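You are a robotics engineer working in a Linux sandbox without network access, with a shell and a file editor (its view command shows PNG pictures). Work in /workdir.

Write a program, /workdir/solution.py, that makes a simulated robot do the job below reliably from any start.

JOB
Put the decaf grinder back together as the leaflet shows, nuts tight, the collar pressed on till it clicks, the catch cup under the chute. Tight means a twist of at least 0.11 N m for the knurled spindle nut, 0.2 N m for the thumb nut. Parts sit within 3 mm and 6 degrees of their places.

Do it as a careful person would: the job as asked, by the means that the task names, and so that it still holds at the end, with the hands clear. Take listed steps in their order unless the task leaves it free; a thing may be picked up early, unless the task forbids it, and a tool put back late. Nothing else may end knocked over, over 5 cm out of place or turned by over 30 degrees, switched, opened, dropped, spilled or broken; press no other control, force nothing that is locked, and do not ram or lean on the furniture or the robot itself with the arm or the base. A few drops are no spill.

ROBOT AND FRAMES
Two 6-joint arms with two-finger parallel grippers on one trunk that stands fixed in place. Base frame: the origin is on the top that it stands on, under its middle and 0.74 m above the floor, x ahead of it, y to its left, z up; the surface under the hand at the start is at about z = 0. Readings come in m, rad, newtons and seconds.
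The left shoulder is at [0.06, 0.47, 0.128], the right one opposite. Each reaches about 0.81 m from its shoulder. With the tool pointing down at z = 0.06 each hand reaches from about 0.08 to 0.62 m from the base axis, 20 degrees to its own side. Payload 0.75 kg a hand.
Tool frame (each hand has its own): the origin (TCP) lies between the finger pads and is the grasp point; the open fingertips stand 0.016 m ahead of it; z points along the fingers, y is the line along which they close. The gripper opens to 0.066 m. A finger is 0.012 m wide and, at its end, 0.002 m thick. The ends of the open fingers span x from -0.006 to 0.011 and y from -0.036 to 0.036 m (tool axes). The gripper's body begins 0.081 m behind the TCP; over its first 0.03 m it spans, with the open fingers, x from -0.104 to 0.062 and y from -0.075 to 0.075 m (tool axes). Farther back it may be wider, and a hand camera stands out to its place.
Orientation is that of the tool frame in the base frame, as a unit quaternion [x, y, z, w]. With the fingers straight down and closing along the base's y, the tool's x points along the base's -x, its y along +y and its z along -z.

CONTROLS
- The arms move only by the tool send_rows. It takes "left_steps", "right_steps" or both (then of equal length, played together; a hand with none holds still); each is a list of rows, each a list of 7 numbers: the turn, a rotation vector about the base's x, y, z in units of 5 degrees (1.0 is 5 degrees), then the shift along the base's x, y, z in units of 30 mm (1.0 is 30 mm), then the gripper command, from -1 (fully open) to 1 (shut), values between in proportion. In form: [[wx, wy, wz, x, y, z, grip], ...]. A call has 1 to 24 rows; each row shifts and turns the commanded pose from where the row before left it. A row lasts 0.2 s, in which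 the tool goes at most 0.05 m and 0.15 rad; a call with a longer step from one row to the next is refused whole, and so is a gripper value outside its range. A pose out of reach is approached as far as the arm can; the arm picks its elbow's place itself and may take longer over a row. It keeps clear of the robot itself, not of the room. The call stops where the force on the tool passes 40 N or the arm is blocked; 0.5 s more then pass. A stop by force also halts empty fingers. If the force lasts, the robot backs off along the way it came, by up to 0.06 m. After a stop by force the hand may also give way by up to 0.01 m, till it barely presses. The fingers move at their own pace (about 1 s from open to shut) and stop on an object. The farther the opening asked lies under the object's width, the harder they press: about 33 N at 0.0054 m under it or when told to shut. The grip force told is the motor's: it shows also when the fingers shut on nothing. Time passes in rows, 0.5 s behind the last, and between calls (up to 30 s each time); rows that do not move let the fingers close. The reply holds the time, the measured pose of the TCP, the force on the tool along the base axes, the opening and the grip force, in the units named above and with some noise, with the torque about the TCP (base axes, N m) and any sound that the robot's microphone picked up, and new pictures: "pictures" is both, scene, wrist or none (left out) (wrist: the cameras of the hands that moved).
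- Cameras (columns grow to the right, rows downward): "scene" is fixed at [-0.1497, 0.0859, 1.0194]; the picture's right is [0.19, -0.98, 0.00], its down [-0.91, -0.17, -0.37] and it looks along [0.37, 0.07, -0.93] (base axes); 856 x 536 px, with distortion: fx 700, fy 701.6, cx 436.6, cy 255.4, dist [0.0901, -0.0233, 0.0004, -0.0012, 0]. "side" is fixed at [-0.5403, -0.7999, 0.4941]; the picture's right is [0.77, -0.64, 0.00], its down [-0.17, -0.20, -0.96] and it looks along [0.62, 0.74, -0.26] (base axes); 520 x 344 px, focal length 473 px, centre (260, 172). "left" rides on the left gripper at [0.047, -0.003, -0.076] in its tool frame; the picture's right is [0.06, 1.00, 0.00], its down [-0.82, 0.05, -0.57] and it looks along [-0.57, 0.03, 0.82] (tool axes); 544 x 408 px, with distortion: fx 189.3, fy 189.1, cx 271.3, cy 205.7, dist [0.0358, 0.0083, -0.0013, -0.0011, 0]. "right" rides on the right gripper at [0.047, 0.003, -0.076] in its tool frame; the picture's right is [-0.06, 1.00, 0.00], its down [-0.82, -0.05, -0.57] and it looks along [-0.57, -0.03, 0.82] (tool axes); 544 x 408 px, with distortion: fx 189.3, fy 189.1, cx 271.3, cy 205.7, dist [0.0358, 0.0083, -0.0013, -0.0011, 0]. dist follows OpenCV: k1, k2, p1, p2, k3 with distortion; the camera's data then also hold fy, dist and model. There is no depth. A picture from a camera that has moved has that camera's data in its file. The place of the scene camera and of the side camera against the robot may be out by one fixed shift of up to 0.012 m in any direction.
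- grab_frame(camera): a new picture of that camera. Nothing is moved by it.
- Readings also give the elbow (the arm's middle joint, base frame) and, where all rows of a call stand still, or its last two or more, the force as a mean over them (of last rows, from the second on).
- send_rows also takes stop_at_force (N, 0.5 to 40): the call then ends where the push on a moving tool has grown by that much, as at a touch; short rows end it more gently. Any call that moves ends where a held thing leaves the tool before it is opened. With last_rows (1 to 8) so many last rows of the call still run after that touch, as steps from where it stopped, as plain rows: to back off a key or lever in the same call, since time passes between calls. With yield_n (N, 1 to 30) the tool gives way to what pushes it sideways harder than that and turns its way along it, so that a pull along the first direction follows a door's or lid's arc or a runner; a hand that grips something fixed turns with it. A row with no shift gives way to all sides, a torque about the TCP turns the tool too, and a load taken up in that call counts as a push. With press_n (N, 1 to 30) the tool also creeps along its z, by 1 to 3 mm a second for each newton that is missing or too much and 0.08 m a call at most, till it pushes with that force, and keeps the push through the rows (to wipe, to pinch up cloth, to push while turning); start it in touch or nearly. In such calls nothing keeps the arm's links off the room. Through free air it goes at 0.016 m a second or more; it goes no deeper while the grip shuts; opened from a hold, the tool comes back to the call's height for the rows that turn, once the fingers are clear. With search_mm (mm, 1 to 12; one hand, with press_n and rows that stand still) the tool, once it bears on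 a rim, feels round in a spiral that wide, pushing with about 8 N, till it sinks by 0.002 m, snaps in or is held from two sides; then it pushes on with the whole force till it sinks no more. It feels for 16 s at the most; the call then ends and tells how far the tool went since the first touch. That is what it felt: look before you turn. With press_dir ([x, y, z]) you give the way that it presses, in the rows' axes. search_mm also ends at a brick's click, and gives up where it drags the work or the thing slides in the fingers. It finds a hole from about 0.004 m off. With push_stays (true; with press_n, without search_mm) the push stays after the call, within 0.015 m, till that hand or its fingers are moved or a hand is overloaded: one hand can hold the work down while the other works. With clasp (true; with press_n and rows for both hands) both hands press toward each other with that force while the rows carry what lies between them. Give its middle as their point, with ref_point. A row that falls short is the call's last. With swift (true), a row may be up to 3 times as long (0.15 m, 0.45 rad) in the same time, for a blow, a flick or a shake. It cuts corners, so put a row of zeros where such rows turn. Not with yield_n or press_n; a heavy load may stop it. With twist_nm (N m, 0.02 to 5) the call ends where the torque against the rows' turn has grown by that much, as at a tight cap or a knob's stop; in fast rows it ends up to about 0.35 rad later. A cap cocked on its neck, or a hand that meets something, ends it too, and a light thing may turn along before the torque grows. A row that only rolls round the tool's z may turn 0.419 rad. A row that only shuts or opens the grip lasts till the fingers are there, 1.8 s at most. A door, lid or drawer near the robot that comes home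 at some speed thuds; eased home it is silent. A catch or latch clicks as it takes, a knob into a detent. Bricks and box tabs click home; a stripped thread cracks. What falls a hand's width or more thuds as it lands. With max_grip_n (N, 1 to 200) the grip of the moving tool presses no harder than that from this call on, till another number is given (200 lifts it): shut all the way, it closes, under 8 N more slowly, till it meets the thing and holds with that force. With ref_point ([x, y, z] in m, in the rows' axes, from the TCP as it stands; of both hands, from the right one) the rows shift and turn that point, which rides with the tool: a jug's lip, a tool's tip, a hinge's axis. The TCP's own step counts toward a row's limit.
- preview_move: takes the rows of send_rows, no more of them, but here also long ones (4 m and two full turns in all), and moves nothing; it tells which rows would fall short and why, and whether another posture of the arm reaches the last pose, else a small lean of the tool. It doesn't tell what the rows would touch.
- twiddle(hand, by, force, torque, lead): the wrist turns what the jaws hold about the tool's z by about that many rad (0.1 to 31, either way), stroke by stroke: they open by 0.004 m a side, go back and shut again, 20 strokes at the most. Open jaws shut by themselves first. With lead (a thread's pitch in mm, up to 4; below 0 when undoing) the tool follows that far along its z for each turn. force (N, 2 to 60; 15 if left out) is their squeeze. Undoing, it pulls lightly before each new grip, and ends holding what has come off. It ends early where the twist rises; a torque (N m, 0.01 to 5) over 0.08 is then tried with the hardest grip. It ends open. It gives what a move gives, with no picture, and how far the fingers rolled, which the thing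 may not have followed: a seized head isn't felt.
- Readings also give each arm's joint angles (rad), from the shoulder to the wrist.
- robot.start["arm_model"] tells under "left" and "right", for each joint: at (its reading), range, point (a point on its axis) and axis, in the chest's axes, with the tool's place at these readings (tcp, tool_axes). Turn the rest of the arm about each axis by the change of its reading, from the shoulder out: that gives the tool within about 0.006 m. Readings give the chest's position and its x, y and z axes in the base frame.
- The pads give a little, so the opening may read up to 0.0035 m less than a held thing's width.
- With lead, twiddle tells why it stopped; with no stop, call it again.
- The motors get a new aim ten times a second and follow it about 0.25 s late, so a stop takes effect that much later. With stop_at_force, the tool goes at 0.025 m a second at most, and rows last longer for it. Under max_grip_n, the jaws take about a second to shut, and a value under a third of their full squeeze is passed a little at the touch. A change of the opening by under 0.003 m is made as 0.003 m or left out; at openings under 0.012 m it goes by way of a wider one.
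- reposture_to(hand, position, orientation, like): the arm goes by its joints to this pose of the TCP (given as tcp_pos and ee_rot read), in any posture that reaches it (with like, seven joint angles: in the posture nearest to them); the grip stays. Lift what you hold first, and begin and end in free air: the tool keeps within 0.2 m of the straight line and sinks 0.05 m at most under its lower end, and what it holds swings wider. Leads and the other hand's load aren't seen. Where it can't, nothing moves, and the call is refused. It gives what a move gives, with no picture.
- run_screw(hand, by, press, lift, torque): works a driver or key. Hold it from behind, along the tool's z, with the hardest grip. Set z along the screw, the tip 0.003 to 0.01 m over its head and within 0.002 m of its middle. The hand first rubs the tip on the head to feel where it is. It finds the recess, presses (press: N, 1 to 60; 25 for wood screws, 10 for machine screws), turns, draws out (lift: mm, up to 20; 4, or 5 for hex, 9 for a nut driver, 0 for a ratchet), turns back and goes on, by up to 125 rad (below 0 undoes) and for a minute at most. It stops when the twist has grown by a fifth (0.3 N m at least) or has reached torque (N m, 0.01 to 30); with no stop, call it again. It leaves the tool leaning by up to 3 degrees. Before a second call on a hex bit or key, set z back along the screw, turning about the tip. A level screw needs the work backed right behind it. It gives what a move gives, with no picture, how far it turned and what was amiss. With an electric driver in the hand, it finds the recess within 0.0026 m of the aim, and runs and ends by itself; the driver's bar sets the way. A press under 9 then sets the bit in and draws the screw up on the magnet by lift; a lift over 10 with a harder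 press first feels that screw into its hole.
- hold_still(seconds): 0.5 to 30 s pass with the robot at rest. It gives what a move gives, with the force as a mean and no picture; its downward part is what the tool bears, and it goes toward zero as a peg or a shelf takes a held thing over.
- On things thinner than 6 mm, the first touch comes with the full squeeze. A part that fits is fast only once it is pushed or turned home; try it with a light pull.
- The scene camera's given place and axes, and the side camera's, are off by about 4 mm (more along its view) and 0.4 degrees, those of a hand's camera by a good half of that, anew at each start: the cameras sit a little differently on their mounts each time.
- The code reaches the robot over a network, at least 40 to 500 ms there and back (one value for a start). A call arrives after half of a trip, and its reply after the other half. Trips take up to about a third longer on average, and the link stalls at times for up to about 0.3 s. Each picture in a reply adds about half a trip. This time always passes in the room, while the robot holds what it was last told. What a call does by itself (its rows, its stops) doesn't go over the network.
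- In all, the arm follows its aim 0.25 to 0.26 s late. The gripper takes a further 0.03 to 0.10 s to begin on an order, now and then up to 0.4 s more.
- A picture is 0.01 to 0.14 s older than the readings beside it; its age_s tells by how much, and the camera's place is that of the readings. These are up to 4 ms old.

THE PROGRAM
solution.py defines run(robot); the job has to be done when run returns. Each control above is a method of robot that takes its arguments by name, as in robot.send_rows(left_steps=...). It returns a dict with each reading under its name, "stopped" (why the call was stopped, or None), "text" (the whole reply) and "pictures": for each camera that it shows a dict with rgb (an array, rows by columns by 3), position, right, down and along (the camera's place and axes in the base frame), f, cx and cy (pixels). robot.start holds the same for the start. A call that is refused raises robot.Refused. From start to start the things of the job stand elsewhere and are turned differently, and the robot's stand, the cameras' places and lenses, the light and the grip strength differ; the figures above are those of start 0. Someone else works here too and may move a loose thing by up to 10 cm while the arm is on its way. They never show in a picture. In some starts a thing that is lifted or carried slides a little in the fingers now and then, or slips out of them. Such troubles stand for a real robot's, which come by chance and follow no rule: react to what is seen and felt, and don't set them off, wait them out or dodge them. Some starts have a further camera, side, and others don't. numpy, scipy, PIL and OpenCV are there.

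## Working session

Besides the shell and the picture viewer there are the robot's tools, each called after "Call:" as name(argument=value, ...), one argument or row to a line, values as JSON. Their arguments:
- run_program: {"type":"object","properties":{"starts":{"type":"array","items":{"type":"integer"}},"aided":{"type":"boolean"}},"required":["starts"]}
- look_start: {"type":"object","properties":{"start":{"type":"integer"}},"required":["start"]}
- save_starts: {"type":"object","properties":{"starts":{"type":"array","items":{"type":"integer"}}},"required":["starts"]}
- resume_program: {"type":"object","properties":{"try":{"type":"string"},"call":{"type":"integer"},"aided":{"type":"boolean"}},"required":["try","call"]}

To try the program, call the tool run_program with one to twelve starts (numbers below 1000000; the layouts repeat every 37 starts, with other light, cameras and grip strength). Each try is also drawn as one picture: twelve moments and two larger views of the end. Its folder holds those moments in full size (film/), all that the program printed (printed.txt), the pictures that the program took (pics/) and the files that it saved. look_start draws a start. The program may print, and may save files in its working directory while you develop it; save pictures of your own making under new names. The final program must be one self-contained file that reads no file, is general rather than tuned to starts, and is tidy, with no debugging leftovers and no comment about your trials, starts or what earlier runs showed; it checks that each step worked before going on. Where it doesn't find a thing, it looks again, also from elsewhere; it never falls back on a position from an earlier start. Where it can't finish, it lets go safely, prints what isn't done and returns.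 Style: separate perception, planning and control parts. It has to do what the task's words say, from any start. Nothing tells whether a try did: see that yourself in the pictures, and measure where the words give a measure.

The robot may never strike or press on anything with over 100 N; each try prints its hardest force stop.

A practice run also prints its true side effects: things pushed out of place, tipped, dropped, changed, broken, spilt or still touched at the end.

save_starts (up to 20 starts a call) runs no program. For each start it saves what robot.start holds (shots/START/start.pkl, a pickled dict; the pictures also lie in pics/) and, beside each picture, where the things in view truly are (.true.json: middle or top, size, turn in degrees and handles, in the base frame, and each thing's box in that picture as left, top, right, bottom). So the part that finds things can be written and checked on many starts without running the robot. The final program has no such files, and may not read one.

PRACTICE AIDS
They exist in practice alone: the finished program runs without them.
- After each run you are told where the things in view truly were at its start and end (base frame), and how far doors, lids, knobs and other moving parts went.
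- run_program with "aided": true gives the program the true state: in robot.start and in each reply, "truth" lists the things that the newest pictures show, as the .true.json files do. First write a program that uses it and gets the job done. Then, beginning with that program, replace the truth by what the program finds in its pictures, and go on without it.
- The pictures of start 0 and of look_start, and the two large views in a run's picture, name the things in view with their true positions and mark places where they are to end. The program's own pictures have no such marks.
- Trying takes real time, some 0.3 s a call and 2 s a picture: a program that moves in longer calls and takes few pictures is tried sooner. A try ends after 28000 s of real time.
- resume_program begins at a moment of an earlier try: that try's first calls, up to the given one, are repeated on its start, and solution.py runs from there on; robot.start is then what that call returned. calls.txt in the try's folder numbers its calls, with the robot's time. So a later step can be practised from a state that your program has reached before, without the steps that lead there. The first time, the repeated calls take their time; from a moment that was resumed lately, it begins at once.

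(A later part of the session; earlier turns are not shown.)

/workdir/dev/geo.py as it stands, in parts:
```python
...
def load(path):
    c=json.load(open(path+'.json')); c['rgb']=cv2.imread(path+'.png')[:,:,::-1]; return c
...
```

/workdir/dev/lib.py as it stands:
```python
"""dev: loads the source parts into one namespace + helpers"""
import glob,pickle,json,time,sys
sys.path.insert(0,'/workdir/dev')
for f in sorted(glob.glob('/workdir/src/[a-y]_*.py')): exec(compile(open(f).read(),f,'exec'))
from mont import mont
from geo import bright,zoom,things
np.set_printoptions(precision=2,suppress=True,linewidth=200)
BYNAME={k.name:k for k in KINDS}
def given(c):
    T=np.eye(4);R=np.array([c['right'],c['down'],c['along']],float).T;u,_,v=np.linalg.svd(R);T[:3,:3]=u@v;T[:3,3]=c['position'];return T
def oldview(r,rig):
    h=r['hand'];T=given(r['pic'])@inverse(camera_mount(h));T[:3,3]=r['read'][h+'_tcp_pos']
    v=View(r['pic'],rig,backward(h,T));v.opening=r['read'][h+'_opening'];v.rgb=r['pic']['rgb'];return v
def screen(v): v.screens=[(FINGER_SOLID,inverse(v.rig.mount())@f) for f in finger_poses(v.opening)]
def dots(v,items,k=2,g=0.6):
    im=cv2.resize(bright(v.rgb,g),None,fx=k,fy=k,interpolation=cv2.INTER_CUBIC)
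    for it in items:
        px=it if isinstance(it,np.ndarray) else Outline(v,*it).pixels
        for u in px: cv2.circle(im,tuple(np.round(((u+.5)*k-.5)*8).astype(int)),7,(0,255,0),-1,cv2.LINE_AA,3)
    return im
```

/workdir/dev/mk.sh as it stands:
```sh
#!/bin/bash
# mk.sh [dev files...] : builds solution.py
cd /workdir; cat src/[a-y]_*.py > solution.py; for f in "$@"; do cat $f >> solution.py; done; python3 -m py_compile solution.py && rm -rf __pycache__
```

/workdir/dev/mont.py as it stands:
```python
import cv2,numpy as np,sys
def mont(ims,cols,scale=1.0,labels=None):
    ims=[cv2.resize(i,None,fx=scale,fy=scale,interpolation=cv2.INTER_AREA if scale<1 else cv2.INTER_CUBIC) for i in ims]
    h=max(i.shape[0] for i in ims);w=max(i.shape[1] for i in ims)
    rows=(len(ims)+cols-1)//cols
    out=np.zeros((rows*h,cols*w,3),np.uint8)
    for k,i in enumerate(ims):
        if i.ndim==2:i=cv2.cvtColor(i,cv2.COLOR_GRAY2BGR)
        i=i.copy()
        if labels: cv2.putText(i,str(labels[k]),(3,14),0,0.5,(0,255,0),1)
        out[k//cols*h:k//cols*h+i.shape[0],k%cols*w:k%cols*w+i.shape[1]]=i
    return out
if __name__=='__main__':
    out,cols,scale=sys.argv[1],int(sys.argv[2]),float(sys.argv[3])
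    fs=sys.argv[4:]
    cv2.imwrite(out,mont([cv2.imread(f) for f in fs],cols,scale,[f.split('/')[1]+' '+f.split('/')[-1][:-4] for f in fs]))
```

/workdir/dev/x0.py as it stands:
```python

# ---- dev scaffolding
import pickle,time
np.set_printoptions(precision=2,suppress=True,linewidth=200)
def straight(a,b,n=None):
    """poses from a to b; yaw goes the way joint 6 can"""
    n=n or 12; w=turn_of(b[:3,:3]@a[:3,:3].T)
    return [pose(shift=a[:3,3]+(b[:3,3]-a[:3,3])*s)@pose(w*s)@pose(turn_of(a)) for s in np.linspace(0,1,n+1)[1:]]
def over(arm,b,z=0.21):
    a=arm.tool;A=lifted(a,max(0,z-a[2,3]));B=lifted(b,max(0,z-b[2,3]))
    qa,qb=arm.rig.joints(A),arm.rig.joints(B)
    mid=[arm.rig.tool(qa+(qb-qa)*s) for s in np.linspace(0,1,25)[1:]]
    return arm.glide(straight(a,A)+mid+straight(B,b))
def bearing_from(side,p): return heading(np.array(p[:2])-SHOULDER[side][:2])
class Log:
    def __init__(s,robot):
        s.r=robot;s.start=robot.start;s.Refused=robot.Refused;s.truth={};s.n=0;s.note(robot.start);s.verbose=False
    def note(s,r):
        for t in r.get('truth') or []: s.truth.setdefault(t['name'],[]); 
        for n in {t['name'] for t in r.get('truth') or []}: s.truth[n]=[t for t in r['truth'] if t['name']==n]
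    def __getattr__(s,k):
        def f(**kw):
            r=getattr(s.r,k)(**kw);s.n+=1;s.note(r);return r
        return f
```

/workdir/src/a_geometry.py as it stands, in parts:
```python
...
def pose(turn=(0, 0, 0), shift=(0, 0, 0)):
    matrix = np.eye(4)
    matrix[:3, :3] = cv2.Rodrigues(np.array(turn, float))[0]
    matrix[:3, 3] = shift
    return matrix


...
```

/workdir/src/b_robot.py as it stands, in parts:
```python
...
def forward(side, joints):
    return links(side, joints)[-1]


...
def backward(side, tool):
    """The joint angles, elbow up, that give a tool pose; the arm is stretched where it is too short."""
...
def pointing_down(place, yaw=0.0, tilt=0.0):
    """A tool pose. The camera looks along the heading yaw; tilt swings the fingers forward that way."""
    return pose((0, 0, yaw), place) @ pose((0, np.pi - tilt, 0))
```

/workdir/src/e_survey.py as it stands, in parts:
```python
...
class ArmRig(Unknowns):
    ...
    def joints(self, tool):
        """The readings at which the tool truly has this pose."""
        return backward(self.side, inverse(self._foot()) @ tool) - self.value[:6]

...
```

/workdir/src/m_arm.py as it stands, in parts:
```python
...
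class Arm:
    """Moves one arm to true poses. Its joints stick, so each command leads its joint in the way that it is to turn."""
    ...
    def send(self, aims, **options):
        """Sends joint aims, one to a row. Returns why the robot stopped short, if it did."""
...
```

Call:
run_program(
  starts=[0,32],
  aided=true,
)

```text
start 0: the program ran to its end; ended at 135 s after 108 calls; force stops 2, the hardest at 40 N; side effects: none; picture: runs/008_start0/film.png
truly, at the start (base frame, m): grinder motor middle [0.324, 0.17, 0.078], turned -90.0 degrees; brass bearing middle [0.136, 0.265, 0.004], turned 5.0 degrees; sweeper middle [0.182, 0.249, 0.005], turned 85.0 degrees; cone burr middle [0.268, 0.407, 0.01], turned 144.0 degrees; red bush middle [0.441, 0.303, 0.005], turned -165.0 degrees; burr housing middle [0.357, 0.524, 0.017], turned -1.0 degrees; ring burr middle [0.306, -0.034, 0.014], turned -81.0 degrees; bean hopper middle [0.339, -0.202, 0.038], turned -71.0 degrees; knobbed lid middle [0.155, 0.011, 0.014], turned 133.0 degrees; catch cup middle [0.16, 0.108, 0.029], turned 67.0 degrees; knurled spindle nut middle [0.148, 0.356, 0.006], turned -105.0 degrees; thumb nut middle [0.385, 0.299, 0.007], turned 158.0 degrees; thumb nut middle [0.16, -0.089, 0.007], turned 51.0 degrees; grind collar middle [0.437, -0.084, 0.015], turned -80.0 degrees; grinder leaflet middle [0.575, 0.284, 0.133], turned -90.0 degrees
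truly, at the end (base frame, m): grinder motor middle [0.324, 0.17, 0.078], turned -90.0 degrees; brass bearing middle [0.136, 0.265, 0.004], turned 5.0 degrees; sweeper middle [0.182, 0.249, 0.005], turned 85.0 degrees; cone burr middle [0.268, 0.407, 0.01], turned 144.0 degrees; red bush middle [0.441, 0.303, 0.005], turned -165.0 degrees; burr housing middle [0.357, 0.524, 0.017], turned -1.0 degrees; ring burr middle [0.306, -0.034, 0.014], turned -81.0 degrees; bean hopper middle [0.339, -0.202, 0.038], turned -71.0 degrees; knobbed lid middle [0.155, 0.011, 0.014], turned 133.0 degrees; catch cup middle [0.16, 0.108, 0.029], turned 67.0 degrees; knurled spindle nut middle [0.148, 0.356, 0.006], turned -105.0 degrees; thumb nut middle [0.385, 0.299, 0.007], turned 158.0 degrees; thumb nut middle [0.16, -0.089, 0.007], turned 51.0 degrees; grind collar middle [0.437, -0.084, 0.015], turned -80.0 degrees; grinder leaflet middle [0.575, 0.284, 0.133], turned -90.0 degrees
0 [3.58 3.82 1.58 1.37 1.08 1.67 0.78] play [ 1.9 19.2  1.6  1.7  4.4  1.7] sag [ -0.2 -10.1  -1.9   1.9   0.3   0.9] down [1.02 0.47 0.48 0.38 0.89] [ 2.58 -1.22  0.98 -0.42  0.58]
1 [4.09 3.73 2.52 1.29 2.08 1.5  1.33] play [ 1.9 13.4  6.7  2.1  2.1  2.8] sag [ 5.6 -3.8 -8.2 -9.4  0.5 10.7] down [0.64 0.53 0.56 0.3  1.21] [ 0.17  1.67 -2.03 -0.43 -0.13]
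2 [2.55 1.71 0.76 1.34 0.86 0.86 0.59] play [ 2.3 10.5  5.8  2.5  4.1  1.7] sag [ 6.7 -0.9 -3.5 -6.6  1.5  6.5] down [0.37 0.83 0.39 0.53 0.61] [ 1.99 -2.11  0.29 -0.41  0.49]
3 [4.71 1.47 1.46 2.32 1.91 2.36 1.84] play [ 1.1 19.   7.6  2.4  3.6  0.4] sag [  3.4 -12.2 -10.3 -11.2   2.1   4.5] down [1.15 0.52 0.49 0.71 0.99] [ 0.1 -0.1  0.2  0.5 -0.2]
4 [5.56 4.04 2.12 0.87 0.85 0.88 1.44] play [ 1.8 12.4  7.4  2.1  4.3  3.9] sag [ 5.3 -8.6 -0.5 -9.8 -8.3  7.5] down [0.9  0.5  1.95 0.19 0.57] [ 0.6  0.1 -0.7  0.8  0.7]
5 [1.95 1.87 1.29 2.01 0.4  0.97 0.48] play [ 1.6 11.3  5.3  1.1  1.5  2.6] sag [-1.7 -2.3 -1.6  3.3 -4.   0.9] down [1.57 0.09 1.41 2.3  0.09] [ 0.44  0.74 -0.26  0.24  0.54]
6 [2.67 2.28 0.8  1.12 2.01 0.85 2.37] play [ 1.6 13.8  6.5  1.2  2.   1.6] sag [  8.3  -7.6  -3.6 -10.6  -4.4   9.5] down [0.74 0.52 0.47 0.6  0.49] [-0.14  0.06  0.46  0.46 -1.24]
7 [23.7  22.89 22.09 18.55 17.28 14.63 14.02] play [1.6 8.2 2.5 7.8 2.  1.6] sag [110.2  17.8   0.3  22.1  -8.8 -70.2] down [ 9.39  5.46  4.23  3.82 13.29] [ 4.02  5.22  7.22 10.22  4.82]
8 [33.9   2.55  0.96  0.68  0.82  1.43  1.56] play [ 2.5 15.3  6.4  2.3  3.9  4.4] sag [ 30.2 -46.5  75.   25.6 -59.9  -4.3] down [0.22 0.53 0.33 0.7  0.41] [ 1.21 -0.19  0.11 -0.69  0.41]

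start 32: the program ran to its end; ended at 129 s after 108 calls; force stops 0; side effects: none; picture: runs/008_start32/film.png
truly, at the start (base frame, m): grinder motor middle [0.382, 0.188, 0.078], turned 178.0 degrees; brass bearing middle [0.347, 0.027, 0.004], turned 177.0 degrees; sweeper middle [0.146, 0.242, 0.005], turned 99.0 degrees; cone burr middle [0.274, 0.35, 0.01], turned -52.0 degrees; red bush middle [0.307, 0.056, 0.005], turned 176.0 degrees; burr housing middle [0.365, 0.408, 0.017], turned 92.0 degrees; ring burr middle [0.216, 0.209, 0.014], turned -22.0 degrees; bean hopper middle [0.463, -0.25, 0.038], turned -160.0 degrees; knobbed lid middle [0.351, -0.101, 0.014], turned 22.0 degrees; catch cup middle [0.604, -0.132, 0.029], turned -39.0 degrees; knurled spindle nut middle [0.254, 0.5, 0.006], turned -156.0 degrees; thumb nut middle [0.254, -0.069, 0.007], turned -123.0 degrees; thumb nut middle [0.434, -0.019, 0.007], turned -34.0 degrees; grind collar middle [0.18, -0.213, 0.015], turned 65.0 degrees; grinder leaflet middle [0.616, 0.377, 0.133], turned -88.0 degrees; tap handle middle [0.275, -0.43, 0.07], turned 90.0 degrees
truly, at the end (base frame, m): grinder motor middle [0.382, 0.188, 0.078], turned 178.0 degrees; brass bearing middle [0.347, 0.027, 0.004], turned 177.0 degrees; sweeper middle [0.146, 0.242, 0.005], turned 99.0 degrees; cone burr middle [0.274, 0.35, 0.01], turned -52.0 degrees; red bush middle [0.307, 0.056, 0.005], turned 176.0 degrees; burr housing middle [0.365, 0.408, 0.017], turned 92.0 degrees; ring burr middle [0.216, 0.209, 0.014], turned -22.0 degrees; bean hopper middle [0.463, -0.25, 0.038], turned -160.0 degrees; knobbed lid middle [0.351, -0.101, 0.014], turned 22.0 degrees; catch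 cup middle [0.604, -0.132, 0.029], turned -39.0 degrees; knurled spindle nut middle [0.254, 0.5, 0.006], turned -156.0 degrees; thumb nut middle [0.254, -0.069, 0.007], turned -123.0 degrees; thumb nut middle [0.434, -0.019, 0.007], turned -34.0 degrees; grind collar middle [0.18, -0.213, 0.015], turned 65.0 degrees; grinder leaflet middle [0.616, 0.377, 0.133], turned -88.0 degrees; tap handle middle [0.275, -0.43, 0.07], turned 90.0 degrees
0 [2.18 4.7  2.79 4.11 1.94 2.91 1.13] play [ 2.4 17.7  2.8  2.7  4.5  2.6] sag [  2.2  -3.5 -16.3   5.7   9.3   4.9] down [1.54 1.39 0.66 1.77 2.22] [ 1.78 -1.22  0.78 -1.92 -0.02]
1 [7.5  1.12 3.62 1.63 1.28 0.47 1.55] play [ 2.9 14.   6.5  1.7  1.5  2.3] sag [ 10.3  -3.5  -3.7 -14.6  -4.1   9.9] down [0.52 0.89 1.34 1.21 0.04] [ 0.47 -0.13 -0.53 -0.13 -0.83]
2 [3.69 1.97 0.65 0.86 1.07 0.87 2.87] play [ 2.4 13.1  7.8  1.4  3.4  3.1] sag [ 13.4   1.4  -3.  -13.7  -1.7  12.7] down [0.78 0.91 1.28 0.88 0.72] [ 1.59 -1.61 -2.01  2.39 -0.01]
3 [3.42 1.09 1.83 1.55 0.93 2.58 3.21] play [ 1.7 17.5  6.2  1.5  7.4  3.3] sag [  8.5  -7.   -3.6 -15.8   2.1   9.7] down [0.93 0.5  0.49 1.42 1.51] [-2.9  0.1  1.4  0.3  1. ]
4 [4.53 3.12 1.88 2.46 0.43 0.96 1.27] play [ 0.8 17.7  7.3  2.6  4.2  3. ] sag [ 11.7  -7.1  -1.6 -17.3 -11.   18.6] down [1.68 1.3  0.94 1.15 0.35] [-1.6 -1.3  0.2 -0.4  0.1]
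5 [4.67 2.53 1.49 1.25 3.81 2.17 3.04] play [ 2.1 15.2  3.3  0.8  3.9  3.2] sag [ 0.4  6.1 -4.3  4.2  1.7  4.7] down [0.77 1.5  0.68 0.93 0.45] [-0.76 -0.26 -1.06  0.44  0.84]
6 [5.55 2.66 1.77 1.33 2.42 3.14 3.01] play [ 2.7 18.9  5.8  1.5  5.   3.8] sag [ 17.9  -5.    7.5 -17.7  -8.1  19.2] down [0.52 0.9  0.46 2.41 1.77] [ 0.36 -0.14  0.26  1.06  1.46]
7 [15.58 11.14 10.5   8.82  8.3   8.42  7.75] play [31.8 15.9  6.9 12.3  3.2 32.4] sag [ 28.6   5.  -10.2   6.6  -6.6 -30. ] down [ 2.4   6.86  8.48 16.2  13.69] [ 4.72  7.42  9.52 -5.88 -7.78]
8 [ 5.41  3.92 21.32  8.79  9.93  6.29  1.9 ] play [ 2.4 16.5  6.8  4.5  2.1  4.5] sag [  1.8  -7.3  10.9  10.5 -31.4   6.3] down [0.97 2.03 1.71 0.51 0.48] [ 1.11  0.81  1.21 -1.99 -0.29]
```

```bash
cd /workdir/dev; grep -n -i "stop" ../runs/008_start0/calls.txt | cut -c1-300 | head -5; sed -n 80,90p ../runs/008_start0/calls.txt | cut -c1-200; cat > t15.py <<'E'
from lib import *
from scipy.optimize import least_squares
for s in(0,32):
    D=pickle.load(open(f'../runs/008_start{s}/rec.pkl','rb'))[:84]
    def E(x): return np.array([backward('left',pose(shift=x[3:6])@forward('left',r['aim'])@pose(x[:3]))-r['q'] for r in D])
    W=np.array([r['way'] for r in D]);M=np.array([(r['q']-r['q0'])*r['way']>.0015 for r in D])
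    f=lambda x:np.r_[((E(x)-W*x[6:12]-np.r_[0,x[12:14],0,x[14],0])*M).ravel()*1000,x[:6]*100]
    x=least_squares(f,np.zeros(15),loss='soft_l1').x;print(s,x*1000)
    e=E(x)*1000
    if s==32:
      for r,ee in list(zip(D,e))[12:48]: print(r['tag'][:2],'want',((r['course'][-1]-r['q0'])*1000).round(1),'got',((r['q']-r['q0'])*1000).round(1),'e',ee.round(1))
E
python3 t15.py
```

```text
80 97.4 s send_rows
81 98.4 s send_rows
82 99.5 s send_rows
83 100.3 s send_rows
84 101.3 s send_rows
85 104.8 s send_rows
86 105.8 s send_rows
87 107.2 s send_rows
88 108.5 s send_rows
89 109.9 s send_rows
90 111.6 s send_rows
0 [  8.46 -10.16  -0.87  -0.71   0.62   0.79   2.27  13.64   6.5    1.51   3.11   1.96 -14.77   1.76  -8.72]
32 [ 12.85 -12.87   0.76  -1.48   2.02  18.82   2.26  13.1    6.36   1.54   3.03   3.13 -15.43 -50.4   44.44]
go want [  175.4  -243.5   183.      4.2    62.  -1127.1] got [  168.3  -243.3   159.7    25.1    85.3 -1125.1] e [  1.1 -29.6 -43.9   2.8  42.4  -8.8]
se want [  7.1  -0.2  23.3 -20.9 -23.3  -2. ] got [  4.5  -5.3  27.9 -17.4 -32.   -8.4] e [  3.8 -25.7 -47.   -3.4  41.8  -4.3]
se want [ 2.6  5.2 -4.6 -3.5  8.7  6.4] got [ 2.9  9.3  2.6 -5.7  4.3  7.2] e [  3.9  -1.5 -57.6  -1.8  50.2   0.5]
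se want [-0.3 -4.2 -7.1  2.1  4.4 -0.8] got [-1.7 -7.  -7.5  6.5  8.4 -1.4] e [  0.  -27.2 -60.5   0.5  46.8  -3.2]
se want [ 1.4  2.9  0.4 -4.4 -4.   0.6] got [ 5.2  3.1  0.2 -5.  -6.   2.3] e [  0.   -1.9 -44.2  -2.5  39.2  -1.3]
se want [-3.9 -0.3  0.2  0.6  2.  -1.7] got [-2.9 -1.   0.1  0.6  2.8 -2.9] e [ -3.  -27.5 -46.6   0.3  45.9  -2.3]
se want [-0.9  0.7  0.1  0.  -0.8  1.2] got [ 0.6 -0.5  6.2 -0.  -5.7  3.3] e [ -4.2  -0.7 -50.5   0.1  44.1  -3.2]
do want [-1.6  0.8  4.3  0.  -5.1 -2.1] got [-0.6  2.1  1.3 -0.8  1.  -0.6] e [ -5.2  -2.7 -40.4   0.8  38.   -5.3]
do want [ -0.9  -1.6  13.3   0.8 -16.1  -1.5] got [ -3.6  -1.5  13.7   0.8 -16.6  -3.6] e [ -2.9 -30.3 -42.2   0.4  38.7  -3.7]
do want [ 2.6 -0.3  9.8  0.  -9.6  2.1] got [-0.2 -2.4 14.   0.6 -9.7 -0.2] e [  2.7 -28.7 -45.6  -0.2  38.7   0.5]
do want [ 2.9  2.1  5.9 -0.6 -9.9  2.3] got [  2.2   3.2   5.1   0.2 -14.6   2.2] e [  4.1  -3.5 -42.1  -3.3  42.8   0.9]
do want [ 0.7 -1.  10.7 -0.8 -5.3  0.1] got [ 1.7 -0.6 13.  -2.7 -7.4 -0.9] e [  2.8 -30.3 -45.9  -1.1  45.4   1.5]
go want [-262.6 -259.2  209.8    1.9   48.9  259. ] got [-269.9 -265.3  205.3    1.1   49.3  249.7] e [  0.9 -22.6 -46.3  -0.1  47.8   7.2]
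se want [ 7.4  6.1  4.5  0.8 -0.4  9.3] got [10.   5.2  9.9  2.  -1.1 10.1] e [  4.9   3.8 -49.3  -1.8  45.5   7.2]
se want [-2.6  0.9 -5.4 -1.1  0.7 -0.8] got [ 0.8  1.9 -6.6 -5.5  0.1  2.5] e [ -1.9   3.9 -62.   -1.3  48.3  -1. ]
se want [-3.4 -1.   1.2  4.4  0.6 -3.3] got [-2.1 -2.2 -0.2  4.4  3.1  0. ] e [ -3.8 -22.8 -50.1   1.1  46.3  -4.5]
se want [-1.3  1.1  1.4  0.  -2.5 -3.3] got [-3.5  4.9  0.2 -0.2  1.3 -3.5] e [ -1.1  -0.8 -45.5   1.   39.4  -4.9]
se want [ 2.2 -3.8  1.2  0.2 -3.7  0.2] got [ 2.6 -3.7  2.8  2.7 -4.1  2.7] e [  4.9 -23.4 -46.7  -1.5  39.5   4.5]
se want [-0.4 -0.1 -1.6 -2.5  0.3 -2.5] got [-5.2 -2.1 -8.2 -2.2  2.6 -7.2] e [  3.2 -19.9 -58.9  -3.5  44.1  -0.9]
do want [  4.7   1.7  16.8  -0.3 -12.3   4.7] got [  4.3   0.8  12.3  -3.3 -10.1   2.3] e [  7.3  -0.4 -40.3  -1.   37.5   6.8]
do want [  0.4   0.7  14.7   3.  -12.1   2.4] got [  7.4   0.3  20.4  -1.4 -18.2   7.4] e [  0.3  -1.  -45.1   5.6  43.7   2. ]
do want [-7.   0.3  4.4  4.4 -3.9 -5. ] got [-6.2  4.7  7.3  6.9 -9.9 -6.1] e [ -4.2  -2.6 -47.7   3.2  49.8  -4.2]
do want [-0.8 -4.4  7.1 -2.5 -4.   1.1] got [-2.8 -8.6  2.6 -3.6  0.7  1.1] e [ -2.7 -25.5 -44.9  -2.   45.    1. ]
do want [  2.    4.2  14.4   1.1 -14.8  -0. ] got [  1.5   2.4  16.    5.  -15.7   1.5] e [  2.6  -2.  -43.9  -0.7  46.1   0.3]
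go want [ 242.3  508.8 -568.4   -3.8   60.8 -170.8] got [ 251.7  509.6 -565.9   -7.    60.6 -161. ] e [ -1.5   1.4 -59.5   2.   48.6  -8.4]
se want [-9.4 -0.9 -2.5  3.1  0.2 -9.8] got [-9.4  0.7 -8.   1.9  6.6 -6.7] e [ -6.5 -24.2 -57.1   5.   43.1 -11.4]
se want [ 0.1 -1.6  5.5  1.3 -6.4 -3.1] got [-2.1 -1.5  6.8 -1.3 -2.7 -9.2] e [ -4.4 -25.4 -41.2   7.5  38.7  -5.3]
se want [ 2.1 -0.  -1.3  2.6 -3.7  6.2] got [-0.8  0.7 -6.3 10.8 -0.1  6.9] e [  1.2 -25.2 -51.5  -0.7  35.1   0.4]
se want [ 2.9 -0.7  5.  -8.2 -3.6 -0.7] got [ 2.2 -1.1  5.8 -7.6 -8.5 -5.3] e [  1.9 -25.1 -42.   -4.1  38.5  -1.3]
se want [ 0.7  0.3 -0.8 -0.6  4.9  4.6] got [ 1.5  2.9  3.1 -7.   4.8  1.2] e [  1.3  -1.3 -52.4   1.9  53.5   5.3]
se want [-0.8 -2.6 -3.9  6.3  0.1  3.4] got [-4.2  0.1 -0.1 10.8  6.9  9.7] e [ -3.1 -27.  -59.2   1.   47.4  -0.6]
do want [  3.4  -3.1   6.8  -4.5 -17.   -6.3] got [  4.1   0.1  12.2  -1.9 -18.   -6.8] e [  0.4 -34.2 -47.1  -3.   39.4  -7. ]
do want [-0.6 -3.5  5.1 -2.5 -9.2  0.5] got [ -1.3  -3.7   5.1  -3.2 -10.8   0.4] e [ -2.6 -37.7 -47.3  -2.4  41.   -1.6]
do want [ 0.7 -0.  10.4  0.6 -8.5  0.1] got [ 1.4 -4.3 11.5 -0.6 -9.1  1.4] e [ -0.4 -34.1 -47.5   3.1  41.4  -2.8]
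do want [-0.8  4.1  9.   1.3 -9.4 -1.3] got [  0.3   5.3   6.5   4.4 -11.1  -6. ] e [ -3.4  -4.6 -40.5  -0.3  41.9  -2.3]
do want [-1.  -1.2 12.6 -3.2 -8.3  4.7] got [-3.4 -3.  11.7 -5.7 -6.9  1. ] e [ -1.5 -37.9 -42.3  -3.1  41.3   3.4]
```

View /workdir/runs/008_start0/film.png

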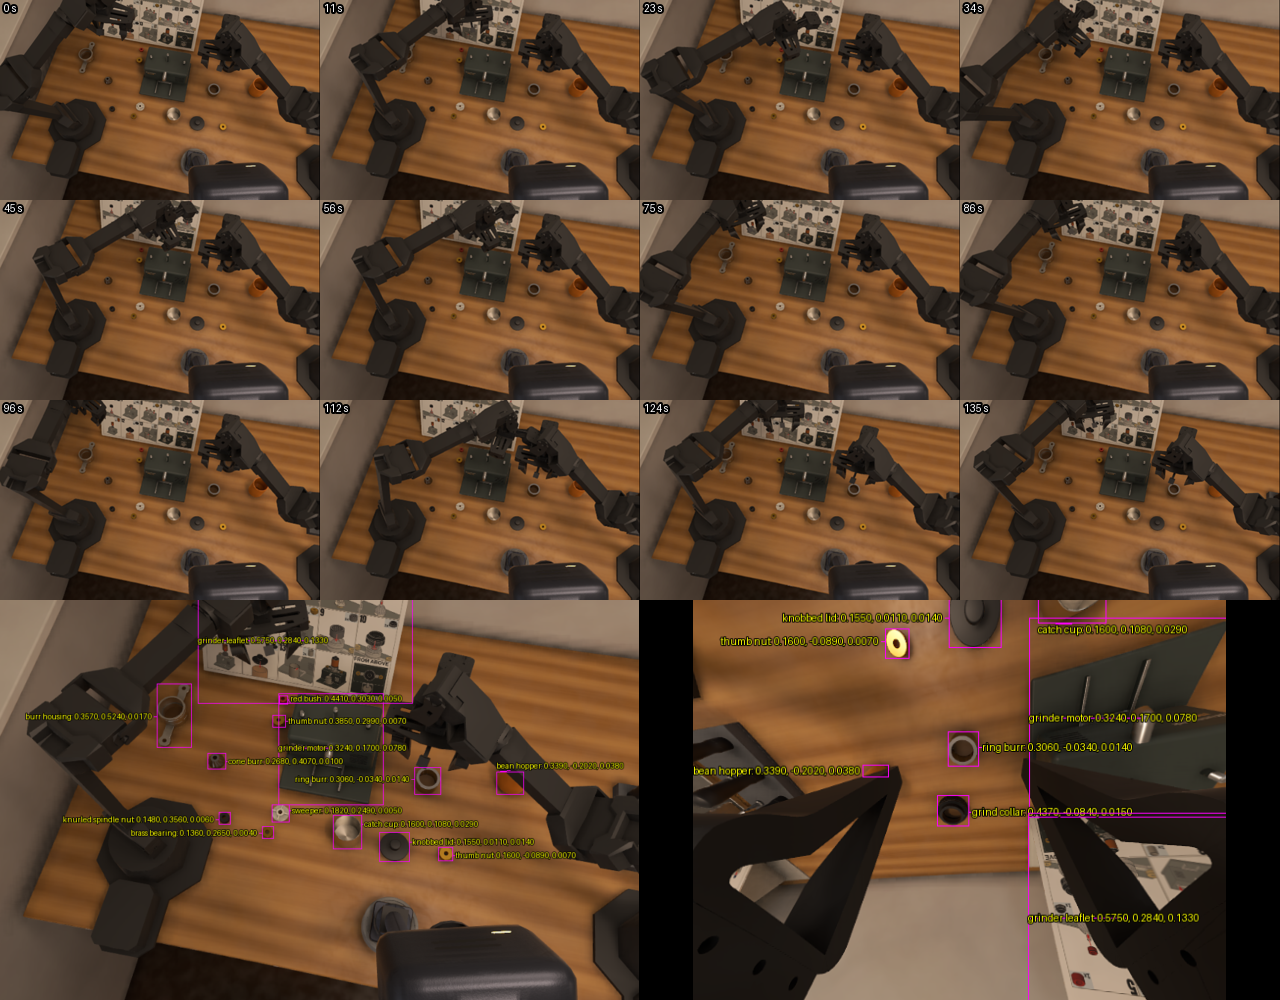

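```bash
cd /workdir/dev; cat > t16.py <<'E'
from lib import *
D=pickle.load(open('../runs/006_start0/rec.pkl','rb'))
np.set_printoptions(precision=4)
for r in D[1:16]:
    d=r['read'];print(r['tag'],d['left_tcp_pos'],d['left_ee_rot'],d['left_joint angles'],d['right_tcp_pos'],d['right_ee_rot'],d['right_joint angles'])
for k in('right_tcp_pos','right_ee_rot','right_joint angles','right_wrist_force'):
    A=np.array([r['read'][k] for r in D[5:]]);print(k,np.diff(A,axis=0).std(0)/2**.5)
A=np.array([r['read']['left_joint angles'] for r in D]);print(np.unique(A[:,0])[:30],np.unique(A[:,5])[:30])
print(D[3]['read']['text'])
E
python3 t16.py
```

```text
go [0.3567, 0.176, 0.199] [0.339, 0.941, -0.001, -0.006] [0.777, 0.206, 0.0, 1.4, 0.007, 1.545, 0.086] [0.2897, -0.0147, 0.2527] [0.0, 1.0, -0.003, -0.001] [1.105, 0.784, 0.0, 0.25, -0.002, 2.117, 1.103]
zero [0.3574, 0.1754, 0.1984] [0.339, 0.941, -0.001, -0.005] [0.778, 0.209, 0.0, 1.398, 0.007, 1.543, 0.086] [0.2897, -0.0147, 0.2528] [0.0, 1.0, -0.003, -0.001] [1.105, 0.784, 0.0, 0.25, -0.002, 2.117, 1.103]
zero [0.3575, 0.1752, 0.1985] [0.34, 0.941, -0.001, -0.004] [0.778, 0.209, 0.0, 1.398, 0.007, 1.543, 0.086] [0.2897, -0.0146, 0.2529] [0.0, 1.0, -0.003, -0.001] [1.105, 0.784, 0.0, 0.248, -0.002, 2.117, 1.103]
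zero [0.3576, 0.1751, 0.1986] [0.34, 0.941, -0.001, -0.004] [0.778, 0.209, 0.0, 1.398, 0.007, 1.541, 0.086] [0.2897, -0.0146, 0.2529] [0.0, 1.0, -0.003, -0.001] [1.105, 0.784, 0.0, 0.248, -0.002, 2.117, 1.103]
hold [0.3579, 0.1744, 0.1991] [0.34, 0.941, -0.002, -0.004] [0.778, 0.209, 0.0, 1.395, 0.007, 1.541, 0.084] [0.2897, -0.0146, 0.253] [0.0, 1.0, -0.003, 0.0] [1.105, 0.784, 0.0, 0.246, -0.002, 2.117, 1.103]
rad [0.3583, 0.1737, 0.1986] [0.34, 0.941, -0.002, -0.004] [0.778, 0.213, 0.0, 1.393, 0.007, 1.541, 0.086] [0.2897, -0.0146, 0.253] [0.0, 1.0, -0.003, 0.0] [1.105, 0.785, 0.0, 0.246, -0.002, 2.117, 1.103]
rad [0.3601, 0.172, 0.1974] [0.34, 0.941, -0.002, -0.004] [0.778, 0.222, 0.0, 1.384, 0.007, 1.541, 0.086] [0.2897, -0.0145, 0.253] [0.0, 1.0, -0.003, 0.0] [1.105, 0.785, 0.0, 0.244, -0.002, 2.119, 1.103]
rad [0.3611, 0.1708, 0.1978] [0.34, 0.941, -0.003, -0.002] [0.778, 0.225, 0.0, 1.377, 0.007, 1.541, 0.086] [0.2897, -0.0145, 0.253] [0.0, 1.0, -0.003, 0.0] [1.105, 0.785, 0.0, 0.244, -0.002, 2.119, 1.103]
rad [0.3621, 0.1698, 0.197] [0.34, 0.941, -0.003, -0.003] [0.778, 0.23, 0.0, 1.372, 0.007, 1.541, 0.086] [0.2897, -0.0145, 0.253] [0.0, 1.0, -0.003, 0.0] [1.105, 0.785, 0.0, 0.244, -0.002, 2.119, 1.103]
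rad [0.3637, 0.168, 0.1973] [0.34, 0.941, -0.003, -0.001] [0.778, 0.237, 0.0, 1.361, 0.007, 1.543, 0.086] [0.2897, -0.0145, 0.2529] [0.0, 1.0, -0.003, 0.0] [1.105, 0.785, 0.0, 0.244, -0.002, 2.119, 1.103]
rad [0.3647, 0.1671, 0.1979] [0.34, 0.941, -0.003, -0.001] [0.778, 0.243, 0.0, 1.354, 0.007, 1.546, 0.086] [0.2897, -0.0145, 0.2529] [0.0, 1.0, -0.003, 0.0] [1.105, 0.785, 0.0, 0.244, -0.002, 2.119, 1.103]
rad [0.3661, 0.1655, 0.1972] [0.34, 0.941, -0.003, -0.001] [0.78, 0.25, 0.0, 1.346, 0.007, 1.548, 0.086] [0.2897, -0.0145, 0.2529] [0.0, 1.0, -0.003, 0.0] [1.105, 0.785, 0.0, 0.243, -0.002, 2.119, 1.103]
rad [0.3669, 0.1648, 0.1972] [0.34, 0.941, -0.003, -0.002] [0.78, 0.253, 0.0, 1.339, 0.007, 1.55, 0.086] [0.2897, -0.0145, 0.2529] [0.0, 1.0, -0.003, 0.0] [1.105, 0.785, 0.0, 0.243, -0.002, 2.119, 1.103]
rad [0.3669, 0.1647, 0.1973] [0.341, 0.94, -0.003, -0.002] [0.78, 0.253, 0.0, 1.339, 0.007, 1.55, 0.086] [0.2897, -0.0145, 0.2529] [0.0, 1.0, -0.003, 0.0] [1.105, 0.785, 0.0, 0.243, -0.002, 2.119, 1.103]
rad [0.3669, 0.1648, 0.1972] [0.341, 0.94, -0.003, -0.002] [0.78, 0.255, 0.0, 1.339, 0.007, 1.552, 0.086] [0.2897, -0.0145, 0.2528] [0.0, 1.0, -0.003, 0.0] [1.105, 0.787, 0.0, 0.243, -0.002, 2.119, 1.103]
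right_tcp_pos [0. 0. 0.]
right_ee_rot [0.     0.     0.0001 0.0001]
right_joint angles [0.     0.0003 0.     0.0003 0.0001 0.0002 0.0001]
right_wrist_force [0.4826 0.5043 0.5147]
[0.618 0.754 0.756 0.759 0.761 0.764 0.766 0.768 0.77  0.771 0.773 0.775 0.777 0.778 0.78  0.782 0.784 0.785 0.787 0.789 0.791 0.792 0.794 0.798 0.799 0.801 0.803 0.805 0.806 0.808] [1.501 1.506 1.511 1.517 1.522 1.524 1.525 1.527 1.529 1.531 1.532 1.534 1.538 1.539 1.541 1.543 1.545 1.546 1.548 1.55  1.552 1.555 1.557 1.56  1.564 1.566 1.571 2.053]
t: 3.7
left_tcp_pos: [0.3575, 0.1752, 0.1985]
left_ee_rot: [0.34, 0.941, -0.001, -0.004]
left_wrist_force: [-7.0, 6.4, -2.9]
left_mean force: [-6.48, 7.16, -2.82]
left_wrist_torque: [0.19, 0.16, 0.01]
left_opening: 0.066
left_grip_force: 0.1
left_joint angles: [0.778, 0.209, 0.0, 1.398, 0.007, 1.543, 0.086]
left_elbow: [0.1462, 0.385, 0.409]
right_tcp_pos: [0.2897, -0.0146, 0.2529]
right_ee_rot: [0.0, 1.0, -0.003, -0.001]
right_wrist_force: [-2.1, -4.9, -0.5]
right_mean force: [-1.77, -4.31, -1.26]
right_wrist_torque: [0.26, -0.06, 0.03]
right_opening: 0.066
right_grip_force: 0.1
right_joint angles: [1.105, 0.784, 0.0, 0.248, -0.002, 2.117, 1.103]
right_elbow: [0.1739, -0.2432, 0.2989]
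left joints allow a turn about the tool's z of: [3.142, -2.967]
chest position: [-0.0001, 0.0001, 0.1279]
chest axes: [[1.0, 0.0, 0.0], [0.0, 1.0, 0.0], [0.0, 0.0, 1.0]]
```

```bash
cd /workdir; cat > dev/x2.py <<'E'
def run(robot):
    robot=Log(robot);arm=Arm(robot,'left');other=Arm(robot,'right');rec=[]
    over(other,pointing_down([.25,-.5,.25]),.25)
    T=pointing_down([.36,.2,.22],-.7);over(arm,T,.22)
    w=np.array([1,1,1,1,-1,1.])
    def step(d,n,still,tag):
        a=arm.aim.copy();q=arm.joints.copy();arm.send([a+d*(k+1)/n for k in range(n)]+[a+d]*still)
        rec.append(dict(tag=tag,d=d,aim=arm.aim.copy(),q=arm.joints.copy(),dq=arm.joints-q,read=q6(arm.reply['left_joint angles']),p=arm.reading[:3,3]))
    q6=lambda l:np.delete(l,2)
    t0=time.time()
    for sg in(1,-1):
      step(w*.05*sg,8,2,'pre')
      for n,still in((1,0),(1,3),(4,0),(8,2)):
        for k in range(8): step(w*.003*sg,n,still,f'{sg} n{n} s{still}')
        A=np.array([r['dq'] for r in rec[-7:]])*1000*w*sg;P=np.diff([r['p'] for r in rec[-8:]],axis=0)*1000
        print(rec[-1]['tag'],'mean',A.mean(0),'sd',A.std(0),'tcp sd',P.std(0),'e',(arm.aim-arm.joints)*1000,round(time.time()-t0,1))
    print('reversal, slow');q=arm.joints.copy();a=arm.aim.copy()
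    for k in range(14): step(w*.003,4,0,'rev');print(((arm.aim-a)[0]*1000).round(0),((arm.joints-q)*w*1000).round(1))
    pickle.dump(rec,open('rec.pkl','wb'))
E
dev/mk.sh dev/x0.py dev/x2.py
```

```text
(no output)
```

Call:
run_program(
  starts=[32],
  aided=true,
)

```text
start 32: the program ran to its end; ended at 130 s after 82 calls; force stops 0; side effects: none; picture: runs/009_start32/film.png
truly, at the start (base frame, m): grinder motor middle [0.382, 0.188, 0.078], turned 178.0 degrees; brass bearing middle [0.347, 0.027, 0.004], turned 177.0 degrees; sweeper middle [0.146, 0.242, 0.005], turned 99.0 degrees; cone burr middle [0.274, 0.35, 0.01], turned -52.0 degrees; red bush middle [0.307, 0.056, 0.005], turned 176.0 degrees; burr housing middle [0.365, 0.408, 0.017], turned 92.0 degrees; ring burr middle [0.216, 0.209, 0.014], turned -22.0 degrees; bean hopper middle [0.463, -0.25, 0.038], turned -160.0 degrees; knobbed lid middle [0.351, -0.101, 0.014], turned 22.0 degrees; catch cup middle [0.604, -0.132, 0.029], turned -39.0 degrees; knurled spindle nut middle [0.254, 0.5, 0.006], turned -156.0 degrees; thumb nut middle [0.254, -0.069, 0.007], turned -123.0 degrees; thumb nut middle [0.434, -0.019, 0.007], turned -34.0 degrees; grind collar middle [0.18, -0.213, 0.015], turned 65.0 degrees; grinder leaflet middle [0.616, 0.377, 0.133], turned -88.0 degrees; tap handle middle [0.275, -0.43, 0.07], turned 90.0 degrees
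truly, at the end (base frame, m): grinder motor middle [0.382, 0.188, 0.078], turned 178.0 degrees; brass bearing middle [0.347, 0.027, 0.004], turned 177.0 degrees; sweeper middle [0.146, 0.242, 0.005], turned 99.0 degrees; cone burr middle [0.274, 0.35, 0.01], turned -52.0 degrees; red bush middle [0.307, 0.056, 0.005], turned 176.0 degrees; burr housing middle [0.365, 0.408, 0.017], turned 92.0 degrees; ring burr middle [0.216, 0.209, 0.014], turned -22.0 degrees; bean hopper middle [0.463, -0.25, 0.038], turned -160.0 degrees; knobbed lid middle [0.351, -0.101, 0.014], turned 22.0 degrees; catch cup middle [0.604, -0.132, 0.029], turned -39.0 degrees; knurled spindle nut middle [0.254, 0.5, 0.006], turned -156.0 degrees; thumb nut middle [0.254, -0.069, 0.007], turned -123.0 degrees; thumb nut middle [0.434, -0.019, 0.007], turned -34.0 degrees; grind collar middle [0.18, -0.213, 0.015], turned 65.0 degrees; tap handle middle [0.275, -0.43, 0.07], turned 90.0 degrees; tap handle middle [0.335, -0.43, 0.07], turned 90.0 degrees
1 n1 s0 mean [2.83 3.3  3.83 2.68 4.06 2.03] sd [1.12 2.39 3.54 1.56 4.07 2.26] tcp sd [0.58 0.38 1.1 ] e [ 8.02 11.25 -9.34 -8.25  2.89 10.86] 4.4
1 n1 s3 mean [3.14 2.56 2.64 3.65 3.27 2.42] sd [1.94 2.46 2.28 2.16 2.91 3.05] tcp sd [0.39 0.43 0.46] e [ 6.13 15.58 -7.88 -8.2   2.62 14.17] 9.7
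1 n4 s0 mean [3.45 2.8  3.69 3.08 3.7  2.2 ] sd [1.51 1.56 2.82 1.95 2.63 2.19] tcp sd [0.48 0.66 0.81] e [  3.63  15.96 -11.61  -9.21   5.92  10.57] 15.0
1 n8 s2 mean [2.16 2.41 2.3  1.62 2.44 3.03] sd [1.46 1.32 2.18 1.92 2.9  3.42] tcp sd [0.75 0.64 0.98] e [  8.29  21.03 -11.16   0.57   5.6    7.04] 24.9
-1 n1 s0 mean [2.98 2.82 2.61 3.8  2.9  3.08] sd [2.18 2.25 2.67 4.36 2.79 2.05] tcp sd [0.5  0.54 0.72] e [  0.45 -20.95 -22.69  -7.87   7.72  -0.63] 29.4
-1 n1 s3 mean [2.94 3.25 3.27 1.9  2.76 3.24] sd [1.71 2.62 4.13 1.94 4.68 1.82] tcp sd [0.46 0.42 0.75] e [  4.15 -19.84 -21.21 -19.6    7.8    2.37] 34.3
-1 n4 s0 mean [2.74 2.67 3.63 2.89 3.25 3.05] sd [1.72 1.7  2.52 3.5  2.38 2.89] tcp sd [0.73 0.68 0.76] e [  1.85 -21.43 -18.1  -15.     6.44   5.  ] 39.5
-1 n8 s2 mean [3.23 4.29 2.19 2.08 3.36 2.34] sd [1.59 3.44 1.56 2.54 1.89 2.  ] tcp sd [0.56 0.88 1.34] e [  4.68 -13.7  -20.01 -21.62  -0.64  -0.79] 48.6
reversal, slow
3.0 [ 2.5 -1.   0.3 -0.7  1.2  0.6]
6.0 [ 6.4 -0.9 -0.9 -2.1  3.9  2.7]
9.0 [11.3 -1.5  1.1 -2.6  7.4  7.5]
12.0 [15.9 -2.5  2.6 -2.5  7.9 12.1]
15.0 [20.5 -2.8 10.4  0.3 14.5 16.4]
18.0 [20.5 -2.3 11.5  3.7 13.1 15.6]
21.0 [21.8 -1.8 11.9  8.2 13.9 19.3]
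24.0 [28.6 -1.8 14.3  9.5 19.  21.5]
27.0 [33.2 -1.6 15.2 14.9 18.2 26. ]
30.0 [36.5 -1.3 19.  14.9 22.5 27.2]
33.0 [38.5 -1.3 21.5 17.6 24.  29. ]
36.0 [39.8  2.1 26.2 25.8 29.2 35.2]
39.0 [44.1  2.9 34.4 25.8 38.4 35.3]
42.0 [46.3  2.8 36.8 28.6 39.7 37.2]
```

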